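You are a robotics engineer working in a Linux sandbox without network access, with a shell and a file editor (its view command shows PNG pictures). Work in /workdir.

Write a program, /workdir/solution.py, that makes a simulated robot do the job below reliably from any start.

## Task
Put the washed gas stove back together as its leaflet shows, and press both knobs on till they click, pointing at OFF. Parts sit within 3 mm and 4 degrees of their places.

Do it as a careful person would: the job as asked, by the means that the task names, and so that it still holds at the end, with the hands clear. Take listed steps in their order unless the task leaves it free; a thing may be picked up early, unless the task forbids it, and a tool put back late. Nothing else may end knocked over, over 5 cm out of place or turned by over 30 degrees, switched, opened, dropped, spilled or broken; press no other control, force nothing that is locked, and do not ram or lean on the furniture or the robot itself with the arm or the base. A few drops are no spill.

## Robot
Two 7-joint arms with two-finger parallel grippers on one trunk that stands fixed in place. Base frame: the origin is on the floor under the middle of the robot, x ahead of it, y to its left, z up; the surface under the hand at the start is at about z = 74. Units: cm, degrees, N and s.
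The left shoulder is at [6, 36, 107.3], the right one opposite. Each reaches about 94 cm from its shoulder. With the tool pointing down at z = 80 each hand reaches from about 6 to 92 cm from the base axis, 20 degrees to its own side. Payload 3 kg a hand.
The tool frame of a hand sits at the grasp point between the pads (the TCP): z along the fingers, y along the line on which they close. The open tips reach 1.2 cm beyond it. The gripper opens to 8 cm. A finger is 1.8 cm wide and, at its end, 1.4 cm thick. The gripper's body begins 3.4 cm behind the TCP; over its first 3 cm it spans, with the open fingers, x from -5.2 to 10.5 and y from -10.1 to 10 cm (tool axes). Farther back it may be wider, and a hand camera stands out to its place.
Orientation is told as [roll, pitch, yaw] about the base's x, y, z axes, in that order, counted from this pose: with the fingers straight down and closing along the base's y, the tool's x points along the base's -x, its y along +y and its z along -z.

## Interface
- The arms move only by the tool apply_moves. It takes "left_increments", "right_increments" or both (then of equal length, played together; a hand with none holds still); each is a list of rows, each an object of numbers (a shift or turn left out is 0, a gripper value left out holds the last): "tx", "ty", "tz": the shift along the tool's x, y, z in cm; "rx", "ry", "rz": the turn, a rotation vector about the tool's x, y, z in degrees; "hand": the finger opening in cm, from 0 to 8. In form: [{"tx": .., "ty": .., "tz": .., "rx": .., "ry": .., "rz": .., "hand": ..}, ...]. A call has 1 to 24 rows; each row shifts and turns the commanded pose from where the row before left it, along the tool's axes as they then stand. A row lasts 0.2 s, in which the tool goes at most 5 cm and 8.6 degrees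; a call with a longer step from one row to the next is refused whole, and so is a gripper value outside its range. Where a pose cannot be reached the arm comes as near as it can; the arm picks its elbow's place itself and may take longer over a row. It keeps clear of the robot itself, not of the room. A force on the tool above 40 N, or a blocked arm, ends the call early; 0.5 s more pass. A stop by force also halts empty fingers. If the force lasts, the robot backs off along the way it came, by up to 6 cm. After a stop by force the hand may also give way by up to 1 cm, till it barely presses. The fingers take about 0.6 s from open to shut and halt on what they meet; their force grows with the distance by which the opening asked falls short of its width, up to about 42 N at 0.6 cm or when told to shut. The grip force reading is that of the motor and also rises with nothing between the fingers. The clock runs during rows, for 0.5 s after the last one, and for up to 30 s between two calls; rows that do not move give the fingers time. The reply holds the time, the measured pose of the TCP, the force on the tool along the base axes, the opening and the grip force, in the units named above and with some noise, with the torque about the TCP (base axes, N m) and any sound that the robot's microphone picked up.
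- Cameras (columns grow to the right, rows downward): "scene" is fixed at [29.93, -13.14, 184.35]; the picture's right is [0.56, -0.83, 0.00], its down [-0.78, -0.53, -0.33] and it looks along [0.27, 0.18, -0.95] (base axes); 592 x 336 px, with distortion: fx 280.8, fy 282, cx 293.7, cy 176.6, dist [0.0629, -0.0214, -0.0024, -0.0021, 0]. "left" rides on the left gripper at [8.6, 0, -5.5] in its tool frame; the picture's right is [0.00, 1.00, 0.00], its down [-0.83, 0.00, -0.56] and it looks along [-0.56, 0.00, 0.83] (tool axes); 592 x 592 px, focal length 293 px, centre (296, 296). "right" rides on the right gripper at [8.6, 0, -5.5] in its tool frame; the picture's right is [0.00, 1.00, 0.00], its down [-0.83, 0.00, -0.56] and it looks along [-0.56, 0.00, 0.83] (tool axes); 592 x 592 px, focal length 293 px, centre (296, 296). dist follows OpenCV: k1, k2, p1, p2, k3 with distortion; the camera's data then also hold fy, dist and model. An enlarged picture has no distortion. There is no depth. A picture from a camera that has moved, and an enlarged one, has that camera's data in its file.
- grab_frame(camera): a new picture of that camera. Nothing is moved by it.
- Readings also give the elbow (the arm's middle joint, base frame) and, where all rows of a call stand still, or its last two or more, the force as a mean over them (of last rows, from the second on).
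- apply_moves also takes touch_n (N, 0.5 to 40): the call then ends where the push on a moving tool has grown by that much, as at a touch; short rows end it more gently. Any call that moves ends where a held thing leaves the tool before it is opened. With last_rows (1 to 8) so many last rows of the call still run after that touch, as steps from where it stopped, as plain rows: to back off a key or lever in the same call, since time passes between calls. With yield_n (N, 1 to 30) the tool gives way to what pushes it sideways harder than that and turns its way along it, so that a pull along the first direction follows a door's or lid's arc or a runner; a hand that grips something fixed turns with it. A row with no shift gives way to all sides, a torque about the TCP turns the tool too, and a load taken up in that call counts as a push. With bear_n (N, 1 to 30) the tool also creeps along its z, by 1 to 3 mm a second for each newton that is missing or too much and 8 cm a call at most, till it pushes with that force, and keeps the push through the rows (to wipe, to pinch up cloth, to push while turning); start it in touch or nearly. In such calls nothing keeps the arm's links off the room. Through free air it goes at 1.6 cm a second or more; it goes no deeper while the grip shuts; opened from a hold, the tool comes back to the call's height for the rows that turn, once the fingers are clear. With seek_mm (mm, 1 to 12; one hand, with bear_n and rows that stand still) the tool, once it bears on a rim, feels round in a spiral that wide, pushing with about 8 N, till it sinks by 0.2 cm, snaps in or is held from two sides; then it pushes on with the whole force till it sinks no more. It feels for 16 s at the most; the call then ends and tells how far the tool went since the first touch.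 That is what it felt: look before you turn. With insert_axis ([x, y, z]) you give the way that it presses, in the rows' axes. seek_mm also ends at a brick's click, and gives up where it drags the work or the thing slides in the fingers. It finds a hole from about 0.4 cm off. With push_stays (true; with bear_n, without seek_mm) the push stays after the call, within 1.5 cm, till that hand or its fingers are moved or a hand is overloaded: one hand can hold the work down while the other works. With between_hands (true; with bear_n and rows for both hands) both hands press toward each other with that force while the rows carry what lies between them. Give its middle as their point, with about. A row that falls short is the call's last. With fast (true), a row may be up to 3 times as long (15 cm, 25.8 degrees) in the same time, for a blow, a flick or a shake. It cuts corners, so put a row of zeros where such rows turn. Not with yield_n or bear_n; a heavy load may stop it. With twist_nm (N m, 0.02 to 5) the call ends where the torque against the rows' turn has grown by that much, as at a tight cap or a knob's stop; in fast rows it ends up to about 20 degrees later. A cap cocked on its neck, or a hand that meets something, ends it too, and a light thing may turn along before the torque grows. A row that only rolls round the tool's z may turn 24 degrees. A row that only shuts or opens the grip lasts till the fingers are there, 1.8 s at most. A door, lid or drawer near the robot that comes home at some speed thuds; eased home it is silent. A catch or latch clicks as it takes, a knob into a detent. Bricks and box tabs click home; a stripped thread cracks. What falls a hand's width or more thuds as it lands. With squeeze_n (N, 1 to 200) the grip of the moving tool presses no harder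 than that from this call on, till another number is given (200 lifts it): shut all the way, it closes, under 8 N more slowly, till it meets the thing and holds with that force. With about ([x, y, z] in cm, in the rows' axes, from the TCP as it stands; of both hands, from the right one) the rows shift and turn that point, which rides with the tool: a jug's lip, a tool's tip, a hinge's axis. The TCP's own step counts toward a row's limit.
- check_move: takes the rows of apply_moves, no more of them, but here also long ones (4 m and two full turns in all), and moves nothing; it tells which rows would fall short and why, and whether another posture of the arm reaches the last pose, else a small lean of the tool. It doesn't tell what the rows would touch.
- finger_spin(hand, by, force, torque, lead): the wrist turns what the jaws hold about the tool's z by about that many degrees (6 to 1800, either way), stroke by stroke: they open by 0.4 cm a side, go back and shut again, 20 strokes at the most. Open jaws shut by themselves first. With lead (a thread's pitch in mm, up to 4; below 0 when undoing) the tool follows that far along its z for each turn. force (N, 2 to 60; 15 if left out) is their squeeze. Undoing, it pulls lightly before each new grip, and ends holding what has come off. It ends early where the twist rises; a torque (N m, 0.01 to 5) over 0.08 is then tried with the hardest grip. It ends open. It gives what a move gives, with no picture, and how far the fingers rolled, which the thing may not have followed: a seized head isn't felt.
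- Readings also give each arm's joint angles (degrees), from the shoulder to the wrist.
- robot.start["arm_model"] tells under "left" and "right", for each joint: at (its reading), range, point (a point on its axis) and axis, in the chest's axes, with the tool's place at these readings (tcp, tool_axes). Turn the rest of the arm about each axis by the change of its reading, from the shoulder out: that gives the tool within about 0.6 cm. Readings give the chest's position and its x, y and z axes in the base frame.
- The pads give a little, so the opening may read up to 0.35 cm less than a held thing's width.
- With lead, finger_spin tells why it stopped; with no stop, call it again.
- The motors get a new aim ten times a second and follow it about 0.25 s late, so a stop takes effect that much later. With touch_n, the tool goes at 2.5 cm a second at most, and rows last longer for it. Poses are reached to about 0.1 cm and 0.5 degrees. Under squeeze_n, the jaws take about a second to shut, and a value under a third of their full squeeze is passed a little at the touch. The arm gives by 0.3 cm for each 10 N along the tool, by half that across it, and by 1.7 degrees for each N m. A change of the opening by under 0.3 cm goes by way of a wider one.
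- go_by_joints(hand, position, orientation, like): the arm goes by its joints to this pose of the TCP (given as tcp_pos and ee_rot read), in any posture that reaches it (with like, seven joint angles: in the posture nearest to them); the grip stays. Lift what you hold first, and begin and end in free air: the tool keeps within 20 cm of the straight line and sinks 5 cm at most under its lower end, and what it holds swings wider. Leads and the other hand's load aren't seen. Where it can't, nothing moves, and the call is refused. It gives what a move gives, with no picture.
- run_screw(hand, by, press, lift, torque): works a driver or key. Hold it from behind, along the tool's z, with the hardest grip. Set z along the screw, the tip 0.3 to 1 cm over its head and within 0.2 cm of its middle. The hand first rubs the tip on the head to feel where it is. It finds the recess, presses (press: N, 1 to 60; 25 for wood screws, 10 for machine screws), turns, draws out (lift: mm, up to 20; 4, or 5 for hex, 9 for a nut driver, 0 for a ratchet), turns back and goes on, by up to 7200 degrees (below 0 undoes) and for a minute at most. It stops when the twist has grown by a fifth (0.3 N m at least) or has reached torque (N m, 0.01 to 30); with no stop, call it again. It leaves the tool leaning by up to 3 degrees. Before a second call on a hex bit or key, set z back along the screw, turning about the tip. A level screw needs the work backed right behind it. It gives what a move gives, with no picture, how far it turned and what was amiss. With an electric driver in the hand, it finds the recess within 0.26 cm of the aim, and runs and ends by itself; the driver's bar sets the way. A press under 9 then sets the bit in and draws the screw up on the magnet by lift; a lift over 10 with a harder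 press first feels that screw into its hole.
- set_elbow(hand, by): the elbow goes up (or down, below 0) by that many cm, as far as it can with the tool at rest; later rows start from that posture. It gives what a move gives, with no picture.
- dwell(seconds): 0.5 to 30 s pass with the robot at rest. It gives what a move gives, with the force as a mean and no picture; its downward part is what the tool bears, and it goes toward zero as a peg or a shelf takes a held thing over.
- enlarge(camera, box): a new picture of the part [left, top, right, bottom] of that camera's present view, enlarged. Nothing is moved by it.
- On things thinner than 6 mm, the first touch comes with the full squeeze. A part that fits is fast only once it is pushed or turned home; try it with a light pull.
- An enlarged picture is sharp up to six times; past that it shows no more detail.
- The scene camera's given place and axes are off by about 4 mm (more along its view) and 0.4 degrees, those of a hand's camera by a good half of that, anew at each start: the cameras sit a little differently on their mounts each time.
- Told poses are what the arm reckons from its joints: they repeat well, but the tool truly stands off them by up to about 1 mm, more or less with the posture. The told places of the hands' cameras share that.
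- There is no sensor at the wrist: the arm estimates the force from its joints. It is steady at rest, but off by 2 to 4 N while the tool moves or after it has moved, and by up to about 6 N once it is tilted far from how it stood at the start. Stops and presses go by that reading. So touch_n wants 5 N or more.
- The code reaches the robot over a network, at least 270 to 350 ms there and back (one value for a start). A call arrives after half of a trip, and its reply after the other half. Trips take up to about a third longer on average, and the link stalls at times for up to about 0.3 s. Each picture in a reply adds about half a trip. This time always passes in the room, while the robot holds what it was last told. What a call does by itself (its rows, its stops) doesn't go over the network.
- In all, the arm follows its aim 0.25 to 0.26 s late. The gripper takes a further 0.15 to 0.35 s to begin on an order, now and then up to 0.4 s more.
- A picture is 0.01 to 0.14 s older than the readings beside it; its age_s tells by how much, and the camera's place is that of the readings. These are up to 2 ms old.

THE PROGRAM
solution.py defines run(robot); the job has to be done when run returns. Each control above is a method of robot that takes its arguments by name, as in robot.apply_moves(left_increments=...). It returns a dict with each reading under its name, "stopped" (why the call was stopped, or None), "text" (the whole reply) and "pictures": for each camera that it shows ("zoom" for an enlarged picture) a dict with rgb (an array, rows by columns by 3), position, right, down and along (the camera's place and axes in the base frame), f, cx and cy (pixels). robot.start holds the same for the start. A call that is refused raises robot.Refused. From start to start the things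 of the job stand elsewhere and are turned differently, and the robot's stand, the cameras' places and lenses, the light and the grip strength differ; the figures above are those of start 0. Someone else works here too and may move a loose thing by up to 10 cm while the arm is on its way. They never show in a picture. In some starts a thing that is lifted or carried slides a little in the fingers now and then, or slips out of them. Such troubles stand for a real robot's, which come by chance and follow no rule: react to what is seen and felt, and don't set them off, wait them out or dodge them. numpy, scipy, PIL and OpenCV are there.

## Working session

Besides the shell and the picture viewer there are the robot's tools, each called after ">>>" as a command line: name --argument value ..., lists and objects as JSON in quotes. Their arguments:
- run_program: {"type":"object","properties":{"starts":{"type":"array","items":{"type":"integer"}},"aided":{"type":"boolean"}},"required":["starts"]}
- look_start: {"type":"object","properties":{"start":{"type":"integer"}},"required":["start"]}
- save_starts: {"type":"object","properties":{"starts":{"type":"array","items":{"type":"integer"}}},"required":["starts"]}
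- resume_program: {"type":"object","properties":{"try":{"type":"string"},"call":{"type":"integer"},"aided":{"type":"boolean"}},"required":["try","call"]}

Start 0 reads:
t: 0.0
left_tcp_pos: [46.31, 30.79, 111.71]
left_ee_rot: [0.0, 0.0, 0.0]
left_ft_force: [0.0, 0.0, 0.0]
left_ft_torque: [0.0, 0.0, 0.0]
left_width: 8.0
left_finger_force: 0.0
left_joint angles: [3.2, -26.7, 3.7, 138.8, 1.8, 67.9, 5.8]
left_elbow: [-0.89, 35.93, 139.18]
right_tcp_pos: [40.56, -6.16, 110.45]
right_ee_rot: [0.0, 0.0, 0.0]
right_ft_force: [0.0, 0.0, 0.0]
right_ft_torque: [0.0, 0.0, 0.0]
right_width: 8.0
right_finger_force: 0.0
right_joint angles: [32.1, -17.3, 8.0, 132.1, 2.6, 65.0, 38.6]
right_elbow: [4.0, -35.9, 139.91]
chest position: [-0.0, -0.01, 107.31]
chest axes: [[1.0, 0.0, 0.0], [0.0, 1.0, 0.0], [0.0, 0.0, 1.0]]
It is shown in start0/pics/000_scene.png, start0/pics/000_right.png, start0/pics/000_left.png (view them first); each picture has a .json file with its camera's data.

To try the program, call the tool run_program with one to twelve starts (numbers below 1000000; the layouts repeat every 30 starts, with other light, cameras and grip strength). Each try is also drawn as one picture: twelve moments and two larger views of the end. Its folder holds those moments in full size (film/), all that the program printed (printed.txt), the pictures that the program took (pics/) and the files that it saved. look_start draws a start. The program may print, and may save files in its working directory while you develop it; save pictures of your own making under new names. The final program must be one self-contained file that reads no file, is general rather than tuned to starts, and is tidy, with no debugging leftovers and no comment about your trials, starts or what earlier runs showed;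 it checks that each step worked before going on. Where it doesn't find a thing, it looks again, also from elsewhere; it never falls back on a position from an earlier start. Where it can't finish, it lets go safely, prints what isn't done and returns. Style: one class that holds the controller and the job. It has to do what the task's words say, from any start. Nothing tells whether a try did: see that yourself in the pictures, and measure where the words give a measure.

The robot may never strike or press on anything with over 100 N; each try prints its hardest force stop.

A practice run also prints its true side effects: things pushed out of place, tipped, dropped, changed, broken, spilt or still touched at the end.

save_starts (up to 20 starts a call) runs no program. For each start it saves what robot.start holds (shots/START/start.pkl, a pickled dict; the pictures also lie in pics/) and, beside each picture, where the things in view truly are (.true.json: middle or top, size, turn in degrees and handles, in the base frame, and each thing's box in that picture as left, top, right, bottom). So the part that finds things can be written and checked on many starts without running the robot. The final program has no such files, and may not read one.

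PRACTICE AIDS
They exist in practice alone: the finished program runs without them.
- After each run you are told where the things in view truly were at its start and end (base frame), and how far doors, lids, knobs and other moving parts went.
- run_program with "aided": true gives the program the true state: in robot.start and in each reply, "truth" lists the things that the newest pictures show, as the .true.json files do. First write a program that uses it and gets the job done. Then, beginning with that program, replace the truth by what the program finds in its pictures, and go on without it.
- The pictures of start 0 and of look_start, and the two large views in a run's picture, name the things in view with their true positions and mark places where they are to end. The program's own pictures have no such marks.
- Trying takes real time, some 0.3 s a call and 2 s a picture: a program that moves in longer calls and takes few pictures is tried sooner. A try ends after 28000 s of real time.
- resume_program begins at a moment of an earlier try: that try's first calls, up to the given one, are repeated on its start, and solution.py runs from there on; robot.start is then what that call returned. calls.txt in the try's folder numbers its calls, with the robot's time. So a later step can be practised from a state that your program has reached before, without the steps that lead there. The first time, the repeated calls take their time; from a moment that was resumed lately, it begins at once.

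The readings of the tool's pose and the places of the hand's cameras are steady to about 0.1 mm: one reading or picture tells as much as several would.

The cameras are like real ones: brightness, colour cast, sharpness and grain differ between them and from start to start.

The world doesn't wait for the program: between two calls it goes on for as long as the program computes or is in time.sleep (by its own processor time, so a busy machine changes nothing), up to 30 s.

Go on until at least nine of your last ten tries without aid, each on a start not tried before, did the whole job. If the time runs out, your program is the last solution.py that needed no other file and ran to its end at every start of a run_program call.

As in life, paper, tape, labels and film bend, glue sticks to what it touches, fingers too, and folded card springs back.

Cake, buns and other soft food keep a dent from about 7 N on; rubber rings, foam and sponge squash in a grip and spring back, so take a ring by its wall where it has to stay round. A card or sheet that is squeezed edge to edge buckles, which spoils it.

```bash
cd /workdir && ls -laR . | head -50 && nproc && free -g && python3 -c "import cv2, numpy, scipy; print(cv2.__version__, numpy.__version__, scipy.__version__)"; python3 --version
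```

```text
.:
total 16
drwxr-xr-x  4 agent agent 4096 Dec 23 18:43 .
drwxr-xr-x 22 root  root  4096 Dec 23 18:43 ..
drwxr-xr-x  2 agent agent 4096 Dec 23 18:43 pics
drwxr-xr-x  3 agent agent 4096 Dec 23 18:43 start0

./pics:
total 8
drwxr-xr-x 2 agent agent 4096 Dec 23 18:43 .
drwxr-xr-x 4 agent agent 4096 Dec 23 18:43 ..

./start0:
total 12
drwxr-xr-x 3 agent agent 4096 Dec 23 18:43 .
drwxr-xr-x 4 agent agent 4096 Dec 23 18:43 ..
drwxr-xr-x 2 agent agent 4096 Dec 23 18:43 pics

./start0/pics:
total 1300
drwxr-xr-x 2 agent agent   4096 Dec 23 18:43 .
drwxr-xr-x 3 agent agent   4096 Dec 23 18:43 ..
-rw-r--r-- 1 agent agent    193 Jan  1  1970 000_left.json
-rw-r--r-- 1 agent agent 527843 Jan  1  1970 000_left.png
-rw-r--r-- 1 agent agent    190 Jan  1  1970 000_right.json
-rw-r--r-- 1 agent agent 488873 Jan  1  1970 000_right.png
-rw-r--r-- 1 agent agent    276 Jan  1  1970 000_scene.json
-rw-r--r-- 1 agent agent 288659 Jan  1  1970 000_scene.png
2
               total        used        free      shared  buff/cache   available
Mem:               3           0           3           0           0           3
Swap:              0           0           0
4.12.0 2.3.5 1.16.1
Python 3.13.15
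```

View /workdir/start0/pics/000_scene.png

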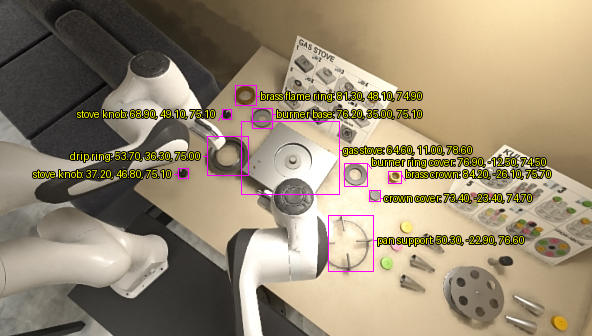

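View /workdir/start0/pics/000_right.png

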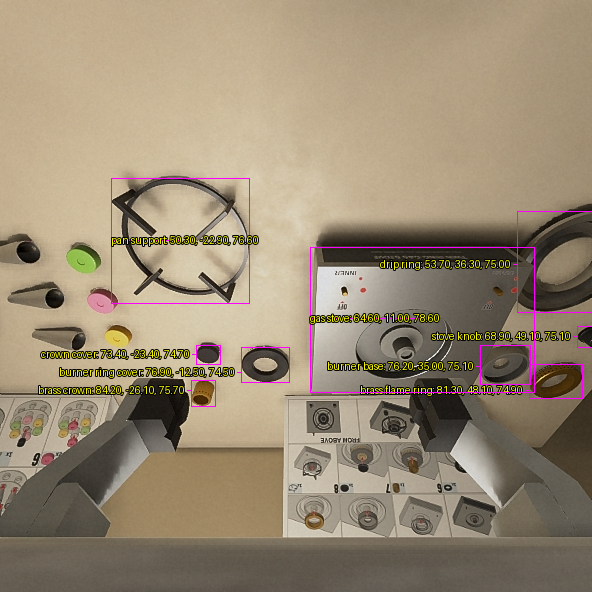

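View /workdir/start0/pics/000_left.png

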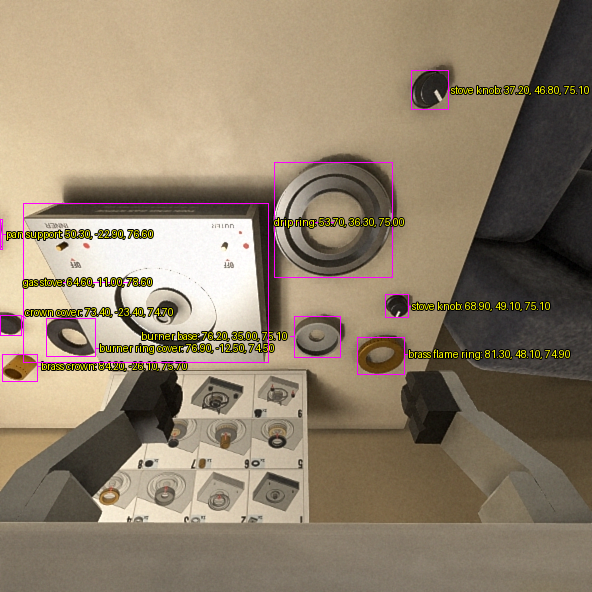

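```bash
cd /workdir && cat start0/pics/*.json
```

```text
{"position": [37.72, 30.73, 117.05], "right": [-0.0011, 1.0, 0.0007], "down": [0.8277, 0.0005, 0.5613], "along": [0.5613, 0.0012, -0.8277], "f": 293.1, "cx": 296.0, "cy": 296.0, "age_s": 0.107}{"position": [32.11, -6.13, 115.89], "right": [-0.0017, 1.0, 0.0007], "down": [0.828, 0.001, 0.5608], "along": [0.5608, 0.0015, -0.828], "f": 293.1, "cx": 296.0, "cy": 296.0, "age_s": 0.098}{"position": [29.93, -13.14, 184.35], "right": [0.5607, -0.828, 0.0], "down": [-0.7827, -0.5301, -0.3262], "along": [0.2701, 0.1829, -0.9453], "f": 280.8, "cx": 293.7, "cy": 176.6, "fy": 282.0, "dist": [0.0629, -0.0214, -0.0024, -0.0021, 0], "model": "radial", "age_s": 0.101}
```

>>> save_starts --starts '[0,1,2,3,4,5,6,7,8,9,10,11,12,13,14,15,16,17,18,19]'

```text
shots/0: start.pkl, pics/000_scene.true.json, pics/000_right.true.json, pics/000_left.true.json
shots/1: start.pkl, pics/000_scene.true.json, pics/000_right.true.json, pics/000_left.true.json
shots/2: start.pkl, pics/000_scene.true.json, pics/000_right.true.json, pics/000_left.true.json
shots/3: start.pkl, pics/000_scene.true.json, pics/000_right.true.json, pics/000_left.true.json
shots/4: start.pkl, pics/000_scene.true.json, pics/000_right.true.json, pics/000_left.true.json
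shots/5: start.pkl, pics/000_scene.true.json, pics/000_right.true.json, pics/000_left.true.json
shots/6: start.pkl, pics/000_scene.true.json, pics/000_right.true.json, pics/000_left.true.json
shots/7: start.pkl, pics/000_scene.true.json, pics/000_right.true.json, pics/000_left.true.json
shots/8: start.pkl, pics/000_scene.true.json, pics/000_right.true.json, pics/000_left.true.json
shots/9: start.pkl, pics/000_scene.true.json, pics/000_right.true.json, pics/000_left.true.json
shots/10: start.pkl, pics/000_scene.true.json, pics/000_right.true.json, pics/000_left.true.json
shots/11: start.pkl, pics/000_scene.true.json, pics/000_right.true.json, pics/000_left.true.json
shots/12: start.pkl, pics/000_scene.true.json, pics/000_right.true.json, pics/000_left.true.json
shots/13: start.pkl, pics/000_scene.true.json, pics/000_right.true.json, pics/000_left.true.json
shots/14: start.pkl, pics/000_scene.true.json, pics/000_right.true.json, pics/000_left.true.json
shots/15: start.pkl, pics/000_scene.true.json, pics/000_right.true.json, pics/000_left.true.json
shots/16: start.pkl, pics/000_scene.true.json, pics/000_right.true.json, pics/000_left.true.json
shots/17: start.pkl, pics/000_scene.true.json, pics/000_right.true.json, pics/000_left.true.json
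shots/18: start.pkl, pics/000_scene.true.json, pics/000_right.true.json, pics/000_left.true.json
shots/19: start.pkl, pics/000_scene.true.json, pics/000_right.true.json, pics/000_left.true.json
```

```bash
cd /workdir && ls -la shots/0 shots/0/pics && cat shots/0/pics/000_scene.true.json && python3 -c "
import pickle
d=pickle.load(open('shots/0/start.pkl','rb'))
for k,v in d.items():
    if k=='pictures':
        for c,p in v.items(): print(c,{a:(b if a!='rgb' else b.shape) for a,b in p.items()})
    else: print(k,':',v)
"
```

```text
shots/0:
total 2656
drwxr-xr-x  3 agent agent    4096 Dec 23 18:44 .
drwxr-xr-x 22 agent agent    4096 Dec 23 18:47 ..
drwxr-xr-x  2 agent agent    4096 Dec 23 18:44 pics
-rw-r--r--  1 agent agent 2704200 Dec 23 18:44 start.pkl

shots/0/pics:
total 1328
drwxr-xr-x 2 agent agent   4096 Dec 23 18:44 .
drwxr-xr-x 3 agent agent   4096 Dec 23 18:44 ..
-rw-r--r-- 1 agent agent    193 Jan  1  1970 000_left.json
-rw-r--r-- 1 agent agent 544054 Jan  1  1970 000_left.png
-rw-r--r-- 1 agent agent   1644 Jan  1  1970 000_left.true.json
-rw-r--r-- 1 agent agent    190 Jan  1  1970 000_right.json
-rw-r--r-- 1 agent agent 498509 Jan  1  1970 000_right.png
-rw-r--r-- 1 agent agent   1629 Jan  1  1970 000_right.true.json
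-rw-r--r-- 1 agent agent    276 Jan  1  1970 000_scene.json
-rw-r--r-- 1 agent agent 280229 Jan  1  1970 000_scene.png
-rw-r--r-- 1 agent agent   1657 Jan  1  1970 000_scene.true.json
{"time_s": 0.0, "things": [{"name": "drip ring", "centre": [53.7, 36.3, 75.0], "size": [17.2, 17.2, 2.0], "yaw": -89.0, "tilt": 0, "foot_top_z": [74.0, 76.0], "box": [207, 136, 248, 175]}, {"name": "burner base", "centre": [76.2, 35.0, 75.1], "size": [8.8, 8.8, 2.2], "yaw": 101.0, "tilt": 0, "foot_top_z": [74.0, 76.2], "box": [252, 108, 272, 128]}, {"name": "brass flame ring", "centre": [81.3, 48.1, 74.9], "size": [9.2, 9.2, 1.8], "yaw": 97.0, "tilt": 0, "foot_top_z": [74.0, 75.8], "box": [235, 85, 256, 105]}, {"name": "burner ring cover", "centre": [76.9, -12.5, 74.5], "size": [9.6, 9.6, 1.1], "yaw": 112.0, "tilt": 0, "foot_top_z": [74.0, 75.1], "box": [344, 163, 367, 186]}, {"name": "brass crown", "centre": [84.2, -26.1, 75.7], "size": [4.1, 4.1, 3.4], "yaw": 73.0, "tilt": 0, "foot_top_z": [74.0, 77.4], "box": [388, 171, 401, 183]}, {"name": "crown cover", "centre": [73.4, -23.4, 74.7], "size": [4.4, 4.4, 1.5], "yaw": 47.0, "tilt": 0, "foot_top_z": [74.0, 75.5], "box": [369, 190, 380, 201]}, {"name": "pan support", "centre": [50.3, -22.9, 76.6], "size": [18.6, 18.6, 5.2], "yaw": 84.0, "tilt": 0, "foot_top_z": [74.0, 79.2], "box": [328, 215, 373, 271]}, {"name": "stove knob", "centre": [37.2, 46.8, 75.1], "size": [3.8, 3.6, 2.3], "yaw": -45.0, "tilt": 0, "foot_top_z": [74.0, 76.3], "box": [178, 168, 188, 178]}, {"name": "stove knob", "centre": [68.9, 49.1, 75.1], "size": [3.8, 3.6, 2.3], "yaw": -99.0, "tilt": 0, "foot_top_z": [74.0, 76.3], "box": [222, 109, 231, 119]}, {"name": "gas stove", "centre": [64.6, 11.0, 78.6], "size": [29.0, 28.2, 9.2], "yaw": -90.0, "tilt": 0, "foot_top_z": [74.0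, 83.2], "box": [241, 121, 339, 194]}]}stopped : None
text : t: 0.0
left_tcp_pos: [46.31, 30.79, 111.71]
left_ee_rot: [0.0, 0.0, 0.0]
left_ft_force: [0.0, 0.0, 0.0]
left_ft_torque: [0.0, 0.0, 0.0]
left_width: 8.0
left_finger_force: 0.0
left_joint angles: [3.2, -26.7, 3.7, 138.8, 1.8, 67.9, 5.8]
left_elbow: [-0.89, 35.93, 139.18]
right_tcp_pos: [40.56, -6.16, 110.45]
right_ee_rot: [0.0, 0.0, 0.0]
right_ft_force: [0.0, 0.0, 0.0]
right_ft_torque: [0.0, 0.0, 0.0]
right_width: 8.0
right_finger_force: 0.0
right_joint angles: [32.1, -17.3, 8.0, 132.1, 2.6, 65.0, 38.6]
right_elbow: [4.0, -35.9, 139.91]
chest position: [-0.0, -0.01, 107.31]
chest axes: [[1.0, 0.0, 0.0], [0.0, 1.0, 0.0], [0.0, 0.0, 1.0]]
t : 0.0
left_tcp_pos : [46.31, 30.79, 111.71]
left_ee_rot : [0.0, 0.0, 0.0]
left_ft_force : [0.0, 0.0, 0.0]
left_ft_torque : [0.0, 0.0, 0.0]
left_width : 8.0
left_finger_force : 0.0
left_joint angles : [3.2, -26.7, 3.7, 138.8, 1.8, 67.9, 5.8]
left_elbow : [-0.89, 35.93, 139.18]
right_tcp_pos : [40.56, -6.16, 110.45]
right_ee_rot : [0.0, 0.0, 0.0]
right_ft_force : [0.0, 0.0, 0.0]
right_ft_torque : [0.0, 0.0, 0.0]
right_width : 8.0
right_finger_force : 0.0
right_joint angles : [32.1, -17.3, 8.0, 132.1, 2.6, 65.0, 38.6]
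right_elbow : [4.0, -35.9, 139.91]
chest position : [-0.0, -0.01, 107.31]
chest axes : [[1.0, 0.0, 0.0], [0.0, 1.0, 0.0], [0.0, 0.0, 1.0]]
scene {'position': array([ 29.93, -13.14, 184.35]), 'right': array([ 0.5607, -0.828 ,  0.    ]), 'down': array([-0.7827, -0.5301, -0.3262]), 'along': array([ 0.2701,  0.1829, -0.9453]), 'f': 280.8, 'cx': 293.7, 'cy': 176.6, 'fy': 282.0, 'dist': array([ 0.0629, -0.0214, -0.0024, -0.0021,  0.    ]), 'model': 'radial', 'age_s': 0.101, 'rgb': (336, 592, 3)}
right {'position': array([ 32.11,  -6.13, 115.89]), 'right': array([-1.7e-03,  1.0e+00,  7.0e-04]), 'down': array([0.828 , 0.001 , 0.5608]), 'along': array([ 0.5608,  0.0015, -0.828 ]), 'f': 293.1, 'cx': 296.0, 'cy': 296.0, 'age_s': 0.098, 'rgb': (592, 592, 3)}
left {'position': array([ 37.72,  30.73, 117.05]), 'right': array([-1.1e-03,  1.0e+00,  7.0e-04]), 'down': array([8.277e-01, 5.000e-04, 5.613e-01]), 'along': array([ 0.5613,  0.0012, -0.8277]), 'f': 293.1, 'cx': 296.0, 'cy': 296.0, 'age_s': 0.107, 'rgb': (592, 592, 3)}
arm_model : {'left': {'at': [3.22, -26.72, 3.65, 138.81, 1.77, 67.89, 5.79], 'range': [[-164.0, 164.0], [-99.0, 99.0], [-164.0, 164.0], [6.0, 174.0], [-164.0, 164.0], [-33.0, 179.0], [-209.0, 119.0]], 'point': [[6.0, 36.0, 0.0], [6.0, 36.0, 0.0], [-8.19, 36.8, 28.23], [-0.87, 35.86, 31.93], [37.58, 31.69, 25.1], [37.58, 31.69, 25.1], [46.33, 30.8, 14.4]], 'axis': [[0.0, 0.0, -1.0], [0.0561, 0.9984, 0.0], [0.4489, -0.0252, -0.8932], [0.1128, 0.9932, 0.0286], [-0.9216, 0.0938, 0.3767], [0.1012, 0.9949, 0.0], [0.0003, 0.0, 1.0]], 'slides': [False, False, False, False, False, False, False], 'tcp': [46.33, 30.8, 4.4], 'tool_axes': [[-1.0, 0.0004, 0.0003], [0.0004, 1.0, 0.0], [-0.0003, 0.0, -1.0]]}, 'right': {'at': [32.13, -17.28, 8.0, 132.14, 2.62, 65.03, 38.64], 'range':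 [[-164.0, 164.0], [-99.0, 99.0], [-164.0, 164.0], [6.0, 174.0], [-164.0, 164.0], [-33.0, 179.0], [-209.0, 119.0]], 'point': [[6.0, -36.0, 0.0], [6.0, -36.0, 0.0], [-1.95, -40.99, 30.17], [4.05, -35.87, 32.6], [33.71, -11.66, 23.84], [33.71, -11.66, 23.84], [40.57, -6.16, 13.14]], 'axis': [[0.0, 0.0, 1.0], [-0.5318, 0.8468, 0.0], [-0.2516, -0.158, 0.9549], [-0.6391, 0.768, -0.0413], [0.7077, 0.5662, -0.4226], [-0.6247, 0.7809, 0.0001], [-0.0004, -0.0001, -1.0]], 'slides': [False, False, False, False, False, False, False], 'tcp': [40.57, -6.16, 3.14], 'tool_axes': [[-1.0, -0.0003, 0.0004], [-0.0004, 1.0, -0.0001], [-0.0004, -0.0001, -1.0]]}}
```

```bash
cd /workdir && python3 -c "
import cv2, numpy as np
ims=[cv2.imread(f'shots/{i}/pics/000_scene.png') for i in range(20)]
for k in range(2):
    rows=[np.hstack(ims[k*10+j*2:k*10+j*2+2]) for j in range(5)]
    cv2.imwrite(f'pics/scenes{k}.png',np.vstack(rows))
import json
for i in range(20):
    t=json.load(open(f'shots/{i}/pics/000_scene.true.json'))
    print(i)
    for x in t['things']: print('   ',x['name'],x['centre'],x['size'],x['yaw'],x['tilt'],x['foot_top_z'],{k:v for k,v in x.items() if k not in('name','centre','size','yaw','tilt','foot_top_z','box')})
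"
```

```text
0
    drip ring [53.7, 36.3, 75.0] [17.2, 17.2, 2.0] -89.0 0 [74.0, 76.0] {}
    burner base [76.2, 35.0, 75.1] [8.8, 8.8, 2.2] 101.0 0 [74.0, 76.2] {}
    brass flame ring [81.3, 48.1, 74.9] [9.2, 9.2, 1.8] 97.0 0 [74.0, 75.8] {}
    burner ring cover [76.9, -12.5, 74.5] [9.6, 9.6, 1.1] 112.0 0 [74.0, 75.1] {}
    brass crown [84.2, -26.1, 75.7] [4.1, 4.1, 3.4] 73.0 0 [74.0, 77.4] {}
    crown cover [73.4, -23.4, 74.7] [4.4, 4.4, 1.5] 47.0 0 [74.0, 75.5] {}
    pan support [50.3, -22.9, 76.6] [18.6, 18.6, 5.2] 84.0 0 [74.0, 79.2] {}
    stove knob [37.2, 46.8, 75.1] [3.8, 3.6, 2.3] -45.0 0 [74.0, 76.3] {}
    stove knob [68.9, 49.1, 75.1] [3.8, 3.6, 2.3] -99.0 0 [74.0, 76.3] {}
    gas stove [64.6, 11.0, 78.6] [29.0, 28.2, 9.2] -90.0 0 [74.0, 83.2] {}
1
    drip ring [56.4, 22.8, 75.0] [17.2, 17.2, 2.0] 16.0 0 [74.0, 76.0] {}
    burner base [78.8, 17.7, 75.1] [8.8, 8.8, 2.2] -86.0 0 [74.0, 76.2] {}
    brass flame ring [81.0, 34.6, 74.9] [9.2, 9.2, 1.8] -133.0 0 [74.0, 75.8] {}
    burner ring cover [88.2, -33.4, 74.5] [9.6, 9.6, 1.1] 102.0 0 [74.0, 75.1] {}
    brass crown [73.4, -24.1, 75.7] [4.1, 4.1, 3.4] 153.0 0 [74.0, 77.4] {}
    crown cover [79.1, -43.7, 74.7] [4.4, 4.4, 1.5] 126.0 0 [74.0, 75.5] {}
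    pan support [52.9, -35.3, 76.6] [18.6, 18.6, 5.2] -74.0 0 [74.0, 79.2] {}
    stove knob [41.0, 21.3, 75.1] [3.8, 3.6, 2.3] 14.0 0 [74.0, 76.3] {}
    stove knob [37.8, 29.4, 75.1] [3.8, 3.6, 2.3] 146.0 0 [74.0, 76.3] {}
    gas stove [64.6, -4.0, 78.6] [29.0, 28.2, 9.2] -90.0 0 [74.0, 83.2] {}
    stove leaflet [96.1, -2.4, 87.3] [42.0, 19.3, 26.5] -93.0 0 [74.0, 100.5] {}
2
    drip ring [60.6, 21.7, 75.0] [17.2, 17.2, 2.0] -91.0 0 [74.0, 76.0] {}
    burner base [78.6, 19.1, 75.1] [8.8, 8.8, 2.2] -124.0 0 [74.0, 76.2] {}
    brass flame ring [92.8, 29.7, 74.9] [9.2, 9.2, 1.8] 92.0 0 [74.0, 75.8] {}
    burner ring cover [75.3, -28.2, 74.5] [9.6, 9.6, 1.1] -87.0 0 [74.0, 75.1] {}
    brass crown [76.3, -44.7, 75.7] [4.1, 4.1, 3.4] -86.0 0 [74.0, 77.4] {}
    crown cover [67.7, -38.7, 74.7] [4.4, 4.4, 1.5] -42.0 0 [74.0, 75.5] {}
    pan support [52.2, -33.1, 76.6] [18.6, 18.6, 5.2] 175.0 0 [74.0, 79.2] {}
    stove knob [46.8, 32.6, 75.1] [3.8, 3.6, 2.3] 61.0 0 [74.0, 76.3] {}
    stove knob [61.4, 35.6, 75.1] [3.8, 3.6, 2.3] -116.0 0 [74.0, 76.3] {}
    gas stove [64.6, -4.0, 78.6] [29.0, 28.2, 9.2] -90.0 0 [74.0, 83.2] {}
3
    drip ring [55.7, 25.3, 75.0] [17.2, 17.2, 2.0] -87.0 0 [74.0, 76.0] {}
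    burner base [78.4, 17.9, 75.1] [8.8, 8.8, 2.2] 2.0 0 [74.0, 76.2] {}
    brass flame ring [76.3, 30.6, 74.9] [9.2, 9.2, 1.8] 175.0 0 [74.0, 75.8] {}
    burner ring cover [93.3, -27.8, 74.5] [9.6, 9.6, 1.1] 112.0 0 [74.0, 75.1] {}
    brass crown [69.6, -26.7, 75.7] [4.1, 4.1, 3.4] 19.0 0 [74.0, 77.4] {}
    crown cover [78.9, -36.5, 74.7] [4.4, 4.4, 1.5] -102.0 0 [74.0, 75.5] {}
    pan support [47.7, -37.3, 76.6] [18.6, 18.6, 5.2] 122.0 0 [74.0, 79.2] {}
    stove knob [44.7, 40.6, 75.1] [3.8, 3.6, 2.3] -120.0 0 [74.0, 76.3] {}
    stove knob [60.9, 39.1, 75.1] [3.8, 3.6, 2.3] -122.0 0 [74.0, 76.3] {}
    gas stove [64.6, -4.0, 78.6] [29.0, 28.2, 9.2] -90.0 0 [74.0, 83.2] {}
    stove leaflet [96.8, 2.1, 87.3] [42.0, 19.3, 26.5] -90.0 0 [74.0, 100.5] {}
4
    drip ring [54.9, 22.5, 75.0] [17.2, 17.2, 2.0] -92.0 0 [74.0, 76.0] {}
    burner base [73.1, 17.3, 75.1] [8.8, 8.8, 2.2] -8.0 0 [74.0, 76.2] {}
    brass flame ring [81.1, 31.9, 74.9] [9.2, 9.2, 1.8] 75.0 0 [74.0, 75.8] {}
    burner ring cover [86.4, -29.1, 74.5] [9.6, 9.6, 1.1] 177.0 0 [74.0, 75.1] {}
    brass crown [72.4, -47.9, 75.7] [4.1, 4.1, 3.4] 74.0 0 [74.0, 77.4] {}
    crown cover [81.2, -55.7, 74.7] [4.4, 4.4, 1.5] -122.0 0 [74.0, 75.5] {}
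    pan support [61.1, -31.3, 76.6] [18.6, 18.6, 5.2] 93.0 0 [74.0, 79.2] {}
    stove knob [49.5, 36.3, 75.1] [3.8, 3.6, 2.3] -120.0 0 [74.0, 76.3] {}
    stove knob [56.1, 37.0, 75.1] [3.8, 3.6, 2.3] -15.0 0 [74.0, 76.3] {}
    gas stove [69.6, -4.0, 78.6] [29.0, 28.2, 9.2] -90.0 0 [74.0, 83.2] {}
5
    drip ring [39.2, 31.3, 75.0] [17.2, 17.2, 2.0] -93.0 0 [74.0, 76.0] {}
    burner base [61.0, 25.5, 75.1] [8.8, 8.8, 2.2] -19.0 0 [74.0, 76.2] {}
    brass flame ring [77.7, 30.4, 74.9] [9.2, 9.2, 1.8] 122.0 0 [74.0, 75.8] {}
    burner ring cover [91.0, -31.5, 74.5] [9.6, 9.6, 1.1] 90.0 0 [74.0, 75.1] {}
    brass crown [81.4, -22.5, 75.7] [4.1, 4.1, 3.4] -160.0 0 [74.0, 77.4] {}
    crown cover [69.9, -18.8, 74.7] [4.4, 4.4, 1.5] -104.0 0 [74.0, 75.5] {}
    pan support [48.5, -31.9, 76.6] [18.6, 18.6, 5.2] 9.0 0 [74.0, 79.2] {}
    stove knob [52.3, 37.6, 75.1] [3.8, 3.6, 2.3] -156.0 0 [74.0, 76.3] {}
    stove knob [59.8, 38.9, 75.1] [3.8, 3.6, 2.3] 88.0 0 [74.0, 76.3] {}
    gas stove [64.6, 1.0, 78.6] [29.0, 28.2, 9.2] -90.0 0 [74.0, 83.2] {}
6
    drip ring [58.1, 33.1, 75.0] [17.2, 17.2, 2.0] -90.0 0 [74.0, 76.0] {}
    burner base [74.5, 37.2, 75.1] [8.8, 8.8, 2.2] -19.0 0 [74.0, 76.2] {}
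    brass flame ring [93.8, 41.7, 74.9] [9.2, 9.2, 1.8] -163.0 0 [74.0, 75.8] {}
    burner ring cover [76.6, -15.5, 74.5] [9.6, 9.6, 1.1] -88.0 0 [74.0, 75.1] {}
    brass crown [85.3, -28.0, 75.7] [4.1, 4.1, 3.4] -106.0 0 [74.0, 77.4] {}
    crown cover [70.6, -26.7, 74.7] [4.4, 4.4, 1.5] 15.0 0 [74.0, 75.5] {}
    pan support [53.6, -24.1, 76.6] [18.6, 18.6, 5.2] 59.0 0 [74.0, 79.2] {}
    stove knob [33.8, 31.7, 75.1] [3.8, 3.6, 2.3] 8.0 0 [74.0, 76.3] {}
    stove knob [67.7, 46.5, 75.1] [3.8, 3.6, 2.3] 94.0 0 [74.0, 76.3] {}
    gas stove [64.6, 6.0, 78.6] [29.0, 28.2, 9.2] -90.0 0 [74.0, 83.2] {}
7
    drip ring [65.4, 36.7, 75.0] [17.2, 17.2, 2.0] 3.0 0 [74.0, 76.0] {}
    burner base [84.7, 32.9, 75.1] [8.8, 8.8, 2.2] -95.0 0 [74.0, 76.2] {}
    brass flame ring [93.8, 47.2, 74.9] [9.2, 9.2, 1.8] -76.0 0 [74.0, 75.8] {}
    burner ring cover [87.7, -13.1, 74.5] [9.6, 9.6, 1.1] -91.0 0 [74.0, 75.1] {}
    brass crown [75.4, -16.5, 75.7] [4.1, 4.1, 3.4] -34.0 0 [74.0, 77.4] {}
    crown cover [85.2, -27.5, 74.7] [4.4, 4.4, 1.5] -87.0 0 [74.0, 75.5] {}
    pan support [58.2, -18.4, 76.6] [18.6, 18.6, 5.2] -115.0 0 [74.0, 79.2] {}
    stove knob [66.3, 53.5, 75.1] [3.8, 3.6, 2.3] 45.0 0 [74.0, 76.3] {}
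    stove knob [82.3, 46.3, 75.1] [3.8, 3.6, 2.3] 109.0 0 [74.0, 76.3] {}
    kulfi mould [61.9, -50.8, 75.2] [3.5, 3.5, 8.6] 164.0 83 [72.6, 77.8] {}
    green mould lid [63.0, -39.5, 74.7] [4.3, 4.3, 1.5] -90.0 0 [74.0, 75.5] {}
    kulfi mould [70.1, -50.7, 75.2] [3.5, 3.5, 8.6] 161.0 83 [72.6, 77.8] {}
    kulfi rack [71.0, -68.0, 77.3] [17.2, 17.2, 6.6] -90.0 0 [74.0, 80.6] {}
    pink mould lid [71.0, -39.5, 74.7] [4.3, 4.3, 1.5] -90.0 0 [74.0, 75.5] {}
8
    drip ring [64.7, 28.4, 75.0] [17.2, 17.2, 2.0] -20.0 0 [74.0, 76.0] {}
    burner base [84.4, 23.8, 75.1] [8.8, 8.8, 2.2] 38.0 0 [74.0, 76.2] {}
    brass flame ring [87.5, 44.0, 74.9] [9.2, 9.2, 1.8] -15.0 0 [74.0, 75.8] {}
    burner ring cover [79.4, -26.3, 74.5] [9.6, 9.6, 1.1] -114.0 0 [74.0, 75.1] {}
    brass crown [80.7, -41.5, 75.7] [4.1, 4.1, 3.4] 91.0 0 [74.0, 77.4] {}
    crown cover [88.2, -37.5, 74.7] [4.4, 4.4, 1.5] -30.0 0 [74.0, 75.5] {}
    pan support [54.9, -28.6, 76.6] [18.6, 18.6, 5.2] 163.0 0 [74.0, 79.2] {}
    stove knob [60.5, 44.7, 75.1] [3.8, 3.6, 2.3] 172.0 0 [74.0, 76.3] {}
    stove knob [73.6, 44.2, 75.1] [3.8, 3.6, 2.3] -152.0 0 [74.0, 76.3] {}
    gas stove [74.6, 1.0, 78.6] [29.0, 28.2, 9.2] -90.0 0 [74.0, 83.2] {}
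    green mould lid [63.0, -49.5, 74.7] [4.3, 4.3, 1.5] -90.0 0 [74.0, 75.5] {}
    pink mould lid [71.0, -49.5, 74.7] [4.3, 4.3, 1.5] -90.0 0 [74.0, 75.5] {}
    yellow mould lid [79.0, -49.5, 74.7] [4.3, 4.3, 1.5] -90.0 0 [74.0, 75.5] {}
9
    drip ring [55.1, 23.5, 75.0] [17.2, 17.2, 2.0] -115.0 0 [74.0, 76.0] {}
    burner base [78.9, 20.5, 75.1] [8.8, 8.8, 2.2] 111.0 0 [74.0, 76.2] {}
    brass flame ring [84.2, 36.5, 74.9] [9.2, 9.2, 1.8] 103.0 0 [74.0, 75.8] {}
    burner ring cover [77.1, -28.1, 74.5] [9.6, 9.6, 1.1] 13.0 0 [74.0, 75.1] {}
    brass crown [86.9, -42.1, 75.7] [4.1, 4.1, 3.4] 89.0 0 [74.0, 77.4] {}
    crown cover [69.8, -39.4, 74.7] [4.4, 4.4, 1.5] -25.0 0 [74.0, 75.5] {}
    pan support [49.7, -36.8, 76.6] [18.6, 18.6, 5.2] 157.0 0 [74.0, 79.2] {}
    stove knob [54.9, 38.7, 75.1] [3.8, 3.6, 2.3] 10.0 0 [74.0, 76.3] {}
    stove knob [70.5, 36.3, 75.1] [3.8, 3.6, 2.3] 166.0 0 [74.0, 76.3] {}
    gas stove [64.6, -4.0, 78.6] [29.0, 28.2, 9.2] -90.0 0 [74.0, 83.2] {}
    stove leaflet [94.8, -10.0, 87.3] [42.0, 19.3, 26.5] -90.0 0 [74.0, 100.5] {}
    pink mould lid [61.0, -54.5, 74.7] [4.3, 4.3, 1.5] -90.0 0 [74.0, 75.5] {}
    green mould lid [53.0, -54.5, 74.7] [4.3, 4.3, 1.5] -90.0 0 [74.0, 75.5] {}
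    yellow mould lid [69.0, -54.5, 74.7] [4.3, 4.3, 1.5] -90.0 0 [74.0, 75.5] {}
10
    drip ring [62.9, 25.7, 75.0] [17.2, 17.2, 2.0] -90.0 0 [74.0, 76.0] {}
    burner base [82.0, 24.0, 75.1] [8.8, 8.8, 2.2] -129.0 0 [74.0, 76.2] {}
    brass flame ring [88.7, 37.6, 74.9] [9.2, 9.2, 1.8] -102.0 0 [74.0, 75.8] {}
    burner ring cover [77.9, -25.9, 74.5] [9.6, 9.6, 1.1] -141.0 0 [74.0, 75.1] {}
    brass crown [71.0, -39.8, 75.7] [4.1, 4.1, 3.4] 87.0 0 [74.0, 77.4] {}
    crown cover [81.7, -41.5, 74.7] [4.4, 4.4, 1.5] -153.0 0 [74.0, 75.5] {}
    pan support [55.4, -27.6, 76.6] [18.6, 18.6, 5.2] -81.0 0 [74.0, 79.2] {}
    stove knob [48.1, 21.1, 75.1] [3.8, 3.6, 2.3] -141.0 0 [74.0, 76.3] {}
    stove knob [62.9, 45.3, 75.1] [3.8, 3.6, 2.3] 142.0 0 [74.0, 76.3] {}
    gas stove [69.6, 1.0, 78.6] [29.0, 28.2, 9.2] -90.0 0 [74.0, 83.2] {}
11
    drip ring [44.9, 33.7, 75.0] [17.2, 17.2, 2.0] 100.0 0 [74.0, 76.0] {}
    burner base [67.2, 27.8, 75.1] [8.8, 8.8, 2.2] 159.0 0 [74.0, 76.2] {}
    brass flame ring [92.2, 41.5, 74.9] [9.2, 9.2, 1.8] -42.0 0 [74.0, 75.8] {}
    burner ring cover [89.4, -32.1, 74.5] [9.6, 9.6, 1.1] 99.0 0 [74.0, 75.1] {}
    brass crown [80.5, -20.4, 75.7] [4.1, 4.1, 3.4] 50.0 0 [74.0, 77.4] {}
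    crown cover [77.0, -38.6, 74.7] [4.4, 4.4, 1.5] 116.0 0 [74.0, 75.5] {}
    pan support [51.8, -23.3, 76.6] [18.6, 18.6, 5.2] -8.0 0 [74.0, 79.2] {}
    stove knob [61.2, 40.1, 75.1] [3.8, 3.6, 2.3] -126.0 0 [74.0, 76.3] {}
    stove knob [73.6, 37.6, 75.1] [3.8, 3.6, 2.3] 17.0 0 [74.0, 76.3] {}
    gas stove [64.6, 6.0, 78.6] [29.0, 28.2, 9.2] -90.0 0 [74.0, 83.2] {}
    pink mould lid [61.0, -44.5, 74.7] [4.3, 4.3, 1.5] -90.0 0 [74.0, 75.5] {}
    yellow mould lid [69.0, -44.5, 74.7] [4.3, 4.3, 1.5] -90.0 0 [74.0, 75.5] {}
    green mould lid [53.0, -44.5, 74.7] [4.3, 4.3, 1.5] -90.0 0 [74.0, 75.5] {}
12
    drip ring [55.9, 22.9, 75.0] [17.2, 17.2, 2.0] 98.0 0 [74.0, 76.0] {}
    burner base [77.5, 25.3, 75.1] [8.8, 8.8, 2.2] 172.0 0 [74.0, 76.2] {}
    brass flame ring [90.4, 30.4, 74.9] [9.2, 9.2, 1.8] 53.0 0 [74.0, 75.8] {}
    burner ring cover [71.4, -25.1, 74.5] [9.6, 9.6, 1.1] 2.0 0 [74.0, 75.1] {}
    brass crown [81.3, -23.8, 75.7] [4.1, 4.1, 3.4] -138.0 0 [74.0, 77.4] {}
    crown cover [72.1, -42.5, 74.7] [4.4, 4.4, 1.5] 8.0 0 [74.0, 75.5] {}
    pan support [54.1, -36.0, 76.6] [18.6, 18.6, 5.2] 95.0 0 [74.0, 79.2] {}
    stove knob [40.3, 34.1, 75.1] [3.8, 3.6, 2.3] 133.0 0 [74.0, 76.3] {}
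    stove knob [56.6, 37.3, 75.1] [3.8, 3.6, 2.3] 60.0 0 [74.0, 76.3] {}
    gas stove [64.6, -4.0, 78.6] [29.0, 28.2, 9.2] -90.0 0 [74.0, 83.2] {}
    pink mould lid [61.0, -54.5, 74.7] [4.3, 4.3, 1.5] -90.0 0 [74.0, 75.5] {}
    yellow mould lid [69.0, -54.5, 74.7] [4.3, 4.3, 1.5] -90.0 0 [74.0, 75.5] {}
    green mould lid [53.0, -54.5, 74.7] [4.3, 4.3, 1.5] -90.0 0 [74.0, 75.5] {}
    stove leaflet [97.3, -4.1, 87.3] [42.0, 19.3, 26.5] -90.0 0 [74.0, 100.5] {}
13
    drip ring [56.3, 28.2, 75.0] [17.2, 17.2, 2.0] -99.0 0 [74.0, 76.0] {}
    burner base [74.4, 25.1, 75.1] [8.8, 8.8, 2.2] -71.0 0 [74.0, 76.2] {}
    brass flame ring [90.0, 36.8, 74.9] [9.2, 9.2, 1.8] 35.0 0 [74.0, 75.8] {}
    burner ring cover [66.1, -28.1, 74.5] [9.6, 9.6, 1.1] -77.0 0 [74.0, 75.1] {}
    brass crown [80.7, -35.7, 75.7] [4.1, 4.1, 3.4] -78.0 0 [74.0, 77.4] {}
    crown cover [69.6, -42.2, 74.7] [4.4, 4.4, 1.5] 139.0 0 [74.0, 75.5] {}
    pan support [42.8, -29.6, 76.6] [18.6, 18.6, 5.2] 30.0 0 [74.0, 79.2] {}
    stove knob [33.6, 29.7, 75.1] [3.8, 3.6, 2.3] 173.0 0 [74.0, 76.3] {}
    stove knob [38.6, 37.2, 75.1] [3.8, 3.6, 2.3] 101.0 0 [74.0, 76.3] {}
    gas stove [64.6, 1.0, 78.6] [29.0, 28.2, 9.2] -90.0 0 [74.0, 83.2] {}
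14
    drip ring [60.2, 27.2, 75.0] [17.2, 17.2, 2.0] -88.0 0 [74.0, 76.0] {}
    burner base [79.0, 24.7, 75.1] [8.8, 8.8, 2.2] -90.0 0 [74.0, 76.2] {}
    brass flame ring [81.0, 36.6, 74.9] [9.2, 9.2, 1.8] 100.0 0 [74.0, 75.8] {}
    burner ring cover [75.9, -22.4, 74.5] [9.6, 9.6, 1.1] -92.0 0 [74.0, 75.1] {}
    brass crown [72.6, -35.2, 75.7] [4.1, 4.1, 3.4] 141.0 0 [74.0, 77.4] {}
    crown cover [61.5, -42.6, 74.7] [4.4, 4.4, 1.5] 13.0 0 [74.0, 75.5] {}
    pan support [39.2, -28.1, 76.6] [18.6, 18.6, 5.2] 127.0 0 [74.0, 79.2] {}
    stove knob [46.4, 27.4, 75.1] [3.8, 3.6, 2.3] -125.0 0 [74.0, 76.3] {}
    stove knob [71.2, 41.3, 75.1] [3.8, 3.6, 2.3] 69.0 0 [74.0, 76.3] {}
    gas stove [64.6, 1.0, 78.6] [29.0, 28.2, 9.2] -90.0 0 [74.0, 83.2] {}
15
    drip ring [52.0, 16.6, 75.0] [17.2, 17.2, 2.0] -178.0 0 [74.0, 76.0] {}
    burner base [73.1, 20.2, 75.1] [8.8, 8.8, 2.2] -175.0 0 [74.0, 76.2] {}
    brass flame ring [90.5, 25.5, 74.9] [9.2, 9.2, 1.8] -110.0 0 [74.0, 75.8] {}
    burner ring cover [78.0, -34.4, 74.5] [9.6, 9.6, 1.1] -86.0 0 [74.0, 75.1] {}
    brass crown [79.9, -51.7, 75.7] [4.1, 4.1, 3.4] -165.0 0 [74.0, 77.4] {}
    crown cover [54.0, -52.5, 74.7] [4.4, 4.4, 1.5] -119.0 0 [74.0, 75.5] {}
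    pan support [57.7, -36.2, 76.6] [18.6, 18.6, 5.2] -91.0 0 [74.0, 79.2] {}
    stove knob [63.8, 29.7, 75.1] [3.8, 3.6, 2.3] 164.0 0 [74.0, 76.3] {}
    stove knob [73.3, 34.1, 75.1] [3.8, 3.6, 2.3] -51.0 0 [74.0, 76.3] {}
    gas stove [69.6, -9.0, 78.6] [29.0, 28.2, 9.2] -90.0 0 [74.0, 83.2] {}
16
    drip ring [50.2, 24.1, 75.0] [17.2, 17.2, 2.0] -107.0 0 [74.0, 76.0] {}
    burner base [77.9, 18.8, 75.1] [8.8, 8.8, 2.2] 36.0 0 [74.0, 76.2] {}
    brass flame ring [83.2, 33.8, 74.9] [9.2, 9.2, 1.8] -126.0 0 [74.0, 75.8] {}
    burner ring cover [71.3, -29.2, 74.5] [9.6, 9.6, 1.1] -176.0 0 [74.0, 75.1] {}
    brass crown [81.9, -34.2, 75.7] [4.1, 4.1, 3.4] 179.0 0 [74.0, 77.4] {}
    crown cover [69.7, -43.5, 74.7] [4.4, 4.4, 1.5] 99.0 0 [74.0, 75.5] {}
    pan support [47.9, -30.6, 76.6] [18.6, 18.6, 5.2] 9.0 0 [74.0, 79.2] {}
    stove knob [44.3, 40.2, 75.1] [3.8, 3.6, 2.3] 47.0 0 [74.0, 76.3] {}
    stove knob [66.9, 27.2, 75.1] [3.8, 3.6, 2.3] 47.0 0 [74.0, 76.3] {}
    gas stove [64.6, -4.0, 78.6] [29.0, 28.2, 9.2] -90.0 0 [74.0, 83.2] {}
    stove leaflet [96.5, -9.1, 87.3] [42.0, 19.3, 26.5] -87.0 0 [74.0, 100.5] {}
    pink mould lid [61.0, -54.5, 74.7] [4.3, 4.3, 1.5] -90.0 0 [74.0, 75.5] {}
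    yellow mould lid [69.0, -54.5, 74.7] [4.3, 4.3, 1.5] -90.0 0 [74.0, 75.5] {}
17
    drip ring [58.5, 23.5, 75.0] [17.2, 17.2, 2.0] -90.0 0 [74.0, 76.0] {}
    burner base [75.6, 24.2, 75.1] [8.8, 8.8, 2.2] 49.0 0 [74.0, 76.2] {}
    brass flame ring [92.6, 34.3, 74.9] [9.2, 9.2, 1.8] -162.0 0 [74.0, 75.8] {}
    burner ring cover [77.0, -27.5, 74.5] [9.6, 9.6, 1.1] -87.0 0 [74.0, 75.1] {}
    brass crown [75.1, -38.2, 75.7] [4.1, 4.1, 3.4] -139.0 0 [74.0, 77.4] {}
    crown cover [87.5, -45.7, 74.7] [4.4, 4.4, 1.5] -121.0 0 [74.0, 75.5] {}
    pan support [55.8, -32.6, 76.6] [18.6, 18.6, 5.2] -18.0 0 [74.0, 79.2] {}
    stove knob [40.7, 11.6, 75.1] [3.8, 3.6, 2.3] -178.0 0 [74.0, 76.3] {}
    stove knob [55.7, 37.2, 75.1] [3.8, 3.6, 2.3] 55.0 0 [74.0, 76.3] {}
    gas stove [64.6, -4.0, 78.6] [29.0, 28.2, 9.2] -90.0 0 [74.0, 83.2] {}
    pink mould lid [61.0, -54.5, 74.7] [4.3, 4.3, 1.5] -90.0 0 [74.0, 75.5] {}
    yellow mould lid [69.0, -54.5, 74.7] [4.3, 4.3, 1.5] -90.0 0 [74.0, 75.5] {}
    stove leaflet [96.3, -4.9, 87.3] [42.0, 19.3, 26.5] -87.0 0 [74.0, 100.5] {}
    green mould lid [53.0, -54.5, 74.7] [4.3, 4.3, 1.5] -90.0 0 [74.0, 75.5] {}
18
    drip ring [58.8, 23.3, 75.0] [17.2, 17.2, 2.0] -94.0 0 [74.0, 76.0] {}
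    burner base [82.1, 20.6, 75.1] [8.8, 8.8, 2.2] 79.0 0 [74.0, 76.2] {}
    brass flame ring [81.0, 38.7, 74.9] [9.2, 9.2, 1.8] 29.0 0 [74.0, 75.8] {}
    burner ring cover [72.3, -28.0, 74.5] [9.6, 9.6, 1.1] -57.0 0 [74.0, 75.1] {}
    brass crown [85.7, -35.2, 75.7] [4.1, 4.1, 3.4] -143.0 0 [74.0, 77.4] {}
    crown cover [73.8, -42.5, 74.7] [4.4, 4.4, 1.5] -119.0 0 [74.0, 75.5] {}
    pan support [49.6, -37.6, 76.6] [18.6, 18.6, 5.2] 139.0 0 [74.0, 79.2] {}
    stove knob [43.9, 37.3, 75.1] [3.8, 3.6, 2.3] -99.0 0 [74.0, 76.3] {}
    stove knob [68.8, 38.0, 75.1] [3.8, 3.6, 2.3] -9.0 0 [74.0, 76.3] {}
    gas stove [69.6, -4.0, 78.6] [29.0, 28.2, 9.2] -90.0 0 [74.0, 83.2] {}
19
    drip ring [62.7, 26.1, 75.0] [17.2, 17.2, 2.0] -90.0 0 [74.0, 76.0] {}
    burner base [82.0, 25.9, 75.1] [8.8, 8.8, 2.2] 102.0 0 [74.0, 76.2] {}
    brass flame ring [84.2, 39.1, 74.9] [9.2, 9.2, 1.8] 55.0 0 [74.0, 75.8] {}
    burner ring cover [80.3, -21.2, 74.5] [9.6, 9.6, 1.1] 87.0 0 [74.0, 75.1] {}
    brass crown [89.3, -37.9, 75.7] [4.1, 4.1, 3.4] -37.0 0 [74.0, 77.4] {}
    crown cover [75.4, -31.0, 74.7] [4.4, 4.4, 1.5] 21.0 0 [74.0, 75.5] {}
    pan support [56.7, -26.4, 76.6] [18.6, 18.6, 5.2] -167.0 0 [74.0, 79.2] {}
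    stove knob [42.3, 30.4, 75.1] [3.8, 3.6, 2.3] 57.0 0 [74.0, 76.3] {}
    stove knob [72.8, 39.4, 75.1] [3.8, 3.6, 2.3] -114.0 0 [74.0, 76.3] {}
    gas stove [69.6, 1.0, 78.6] [29.0, 28.2, 9.2] -90.0 0 [74.0, 83.2] {}
    pink mould lid [66.0, -49.5, 74.7] [4.3, 4.3, 1.5] -90.0 0 [74.0, 75.5] {}
    green mould lid [58.0, -49.5, 74.7] [4.3, 4.3, 1.5] -90.0 0 [74.0, 75.5] {}
    yellow mould lid [74.0, -49.5, 74.7] [4.3, 4.3, 1.5] -90.0 0 [74.0, 75.5] {}
```

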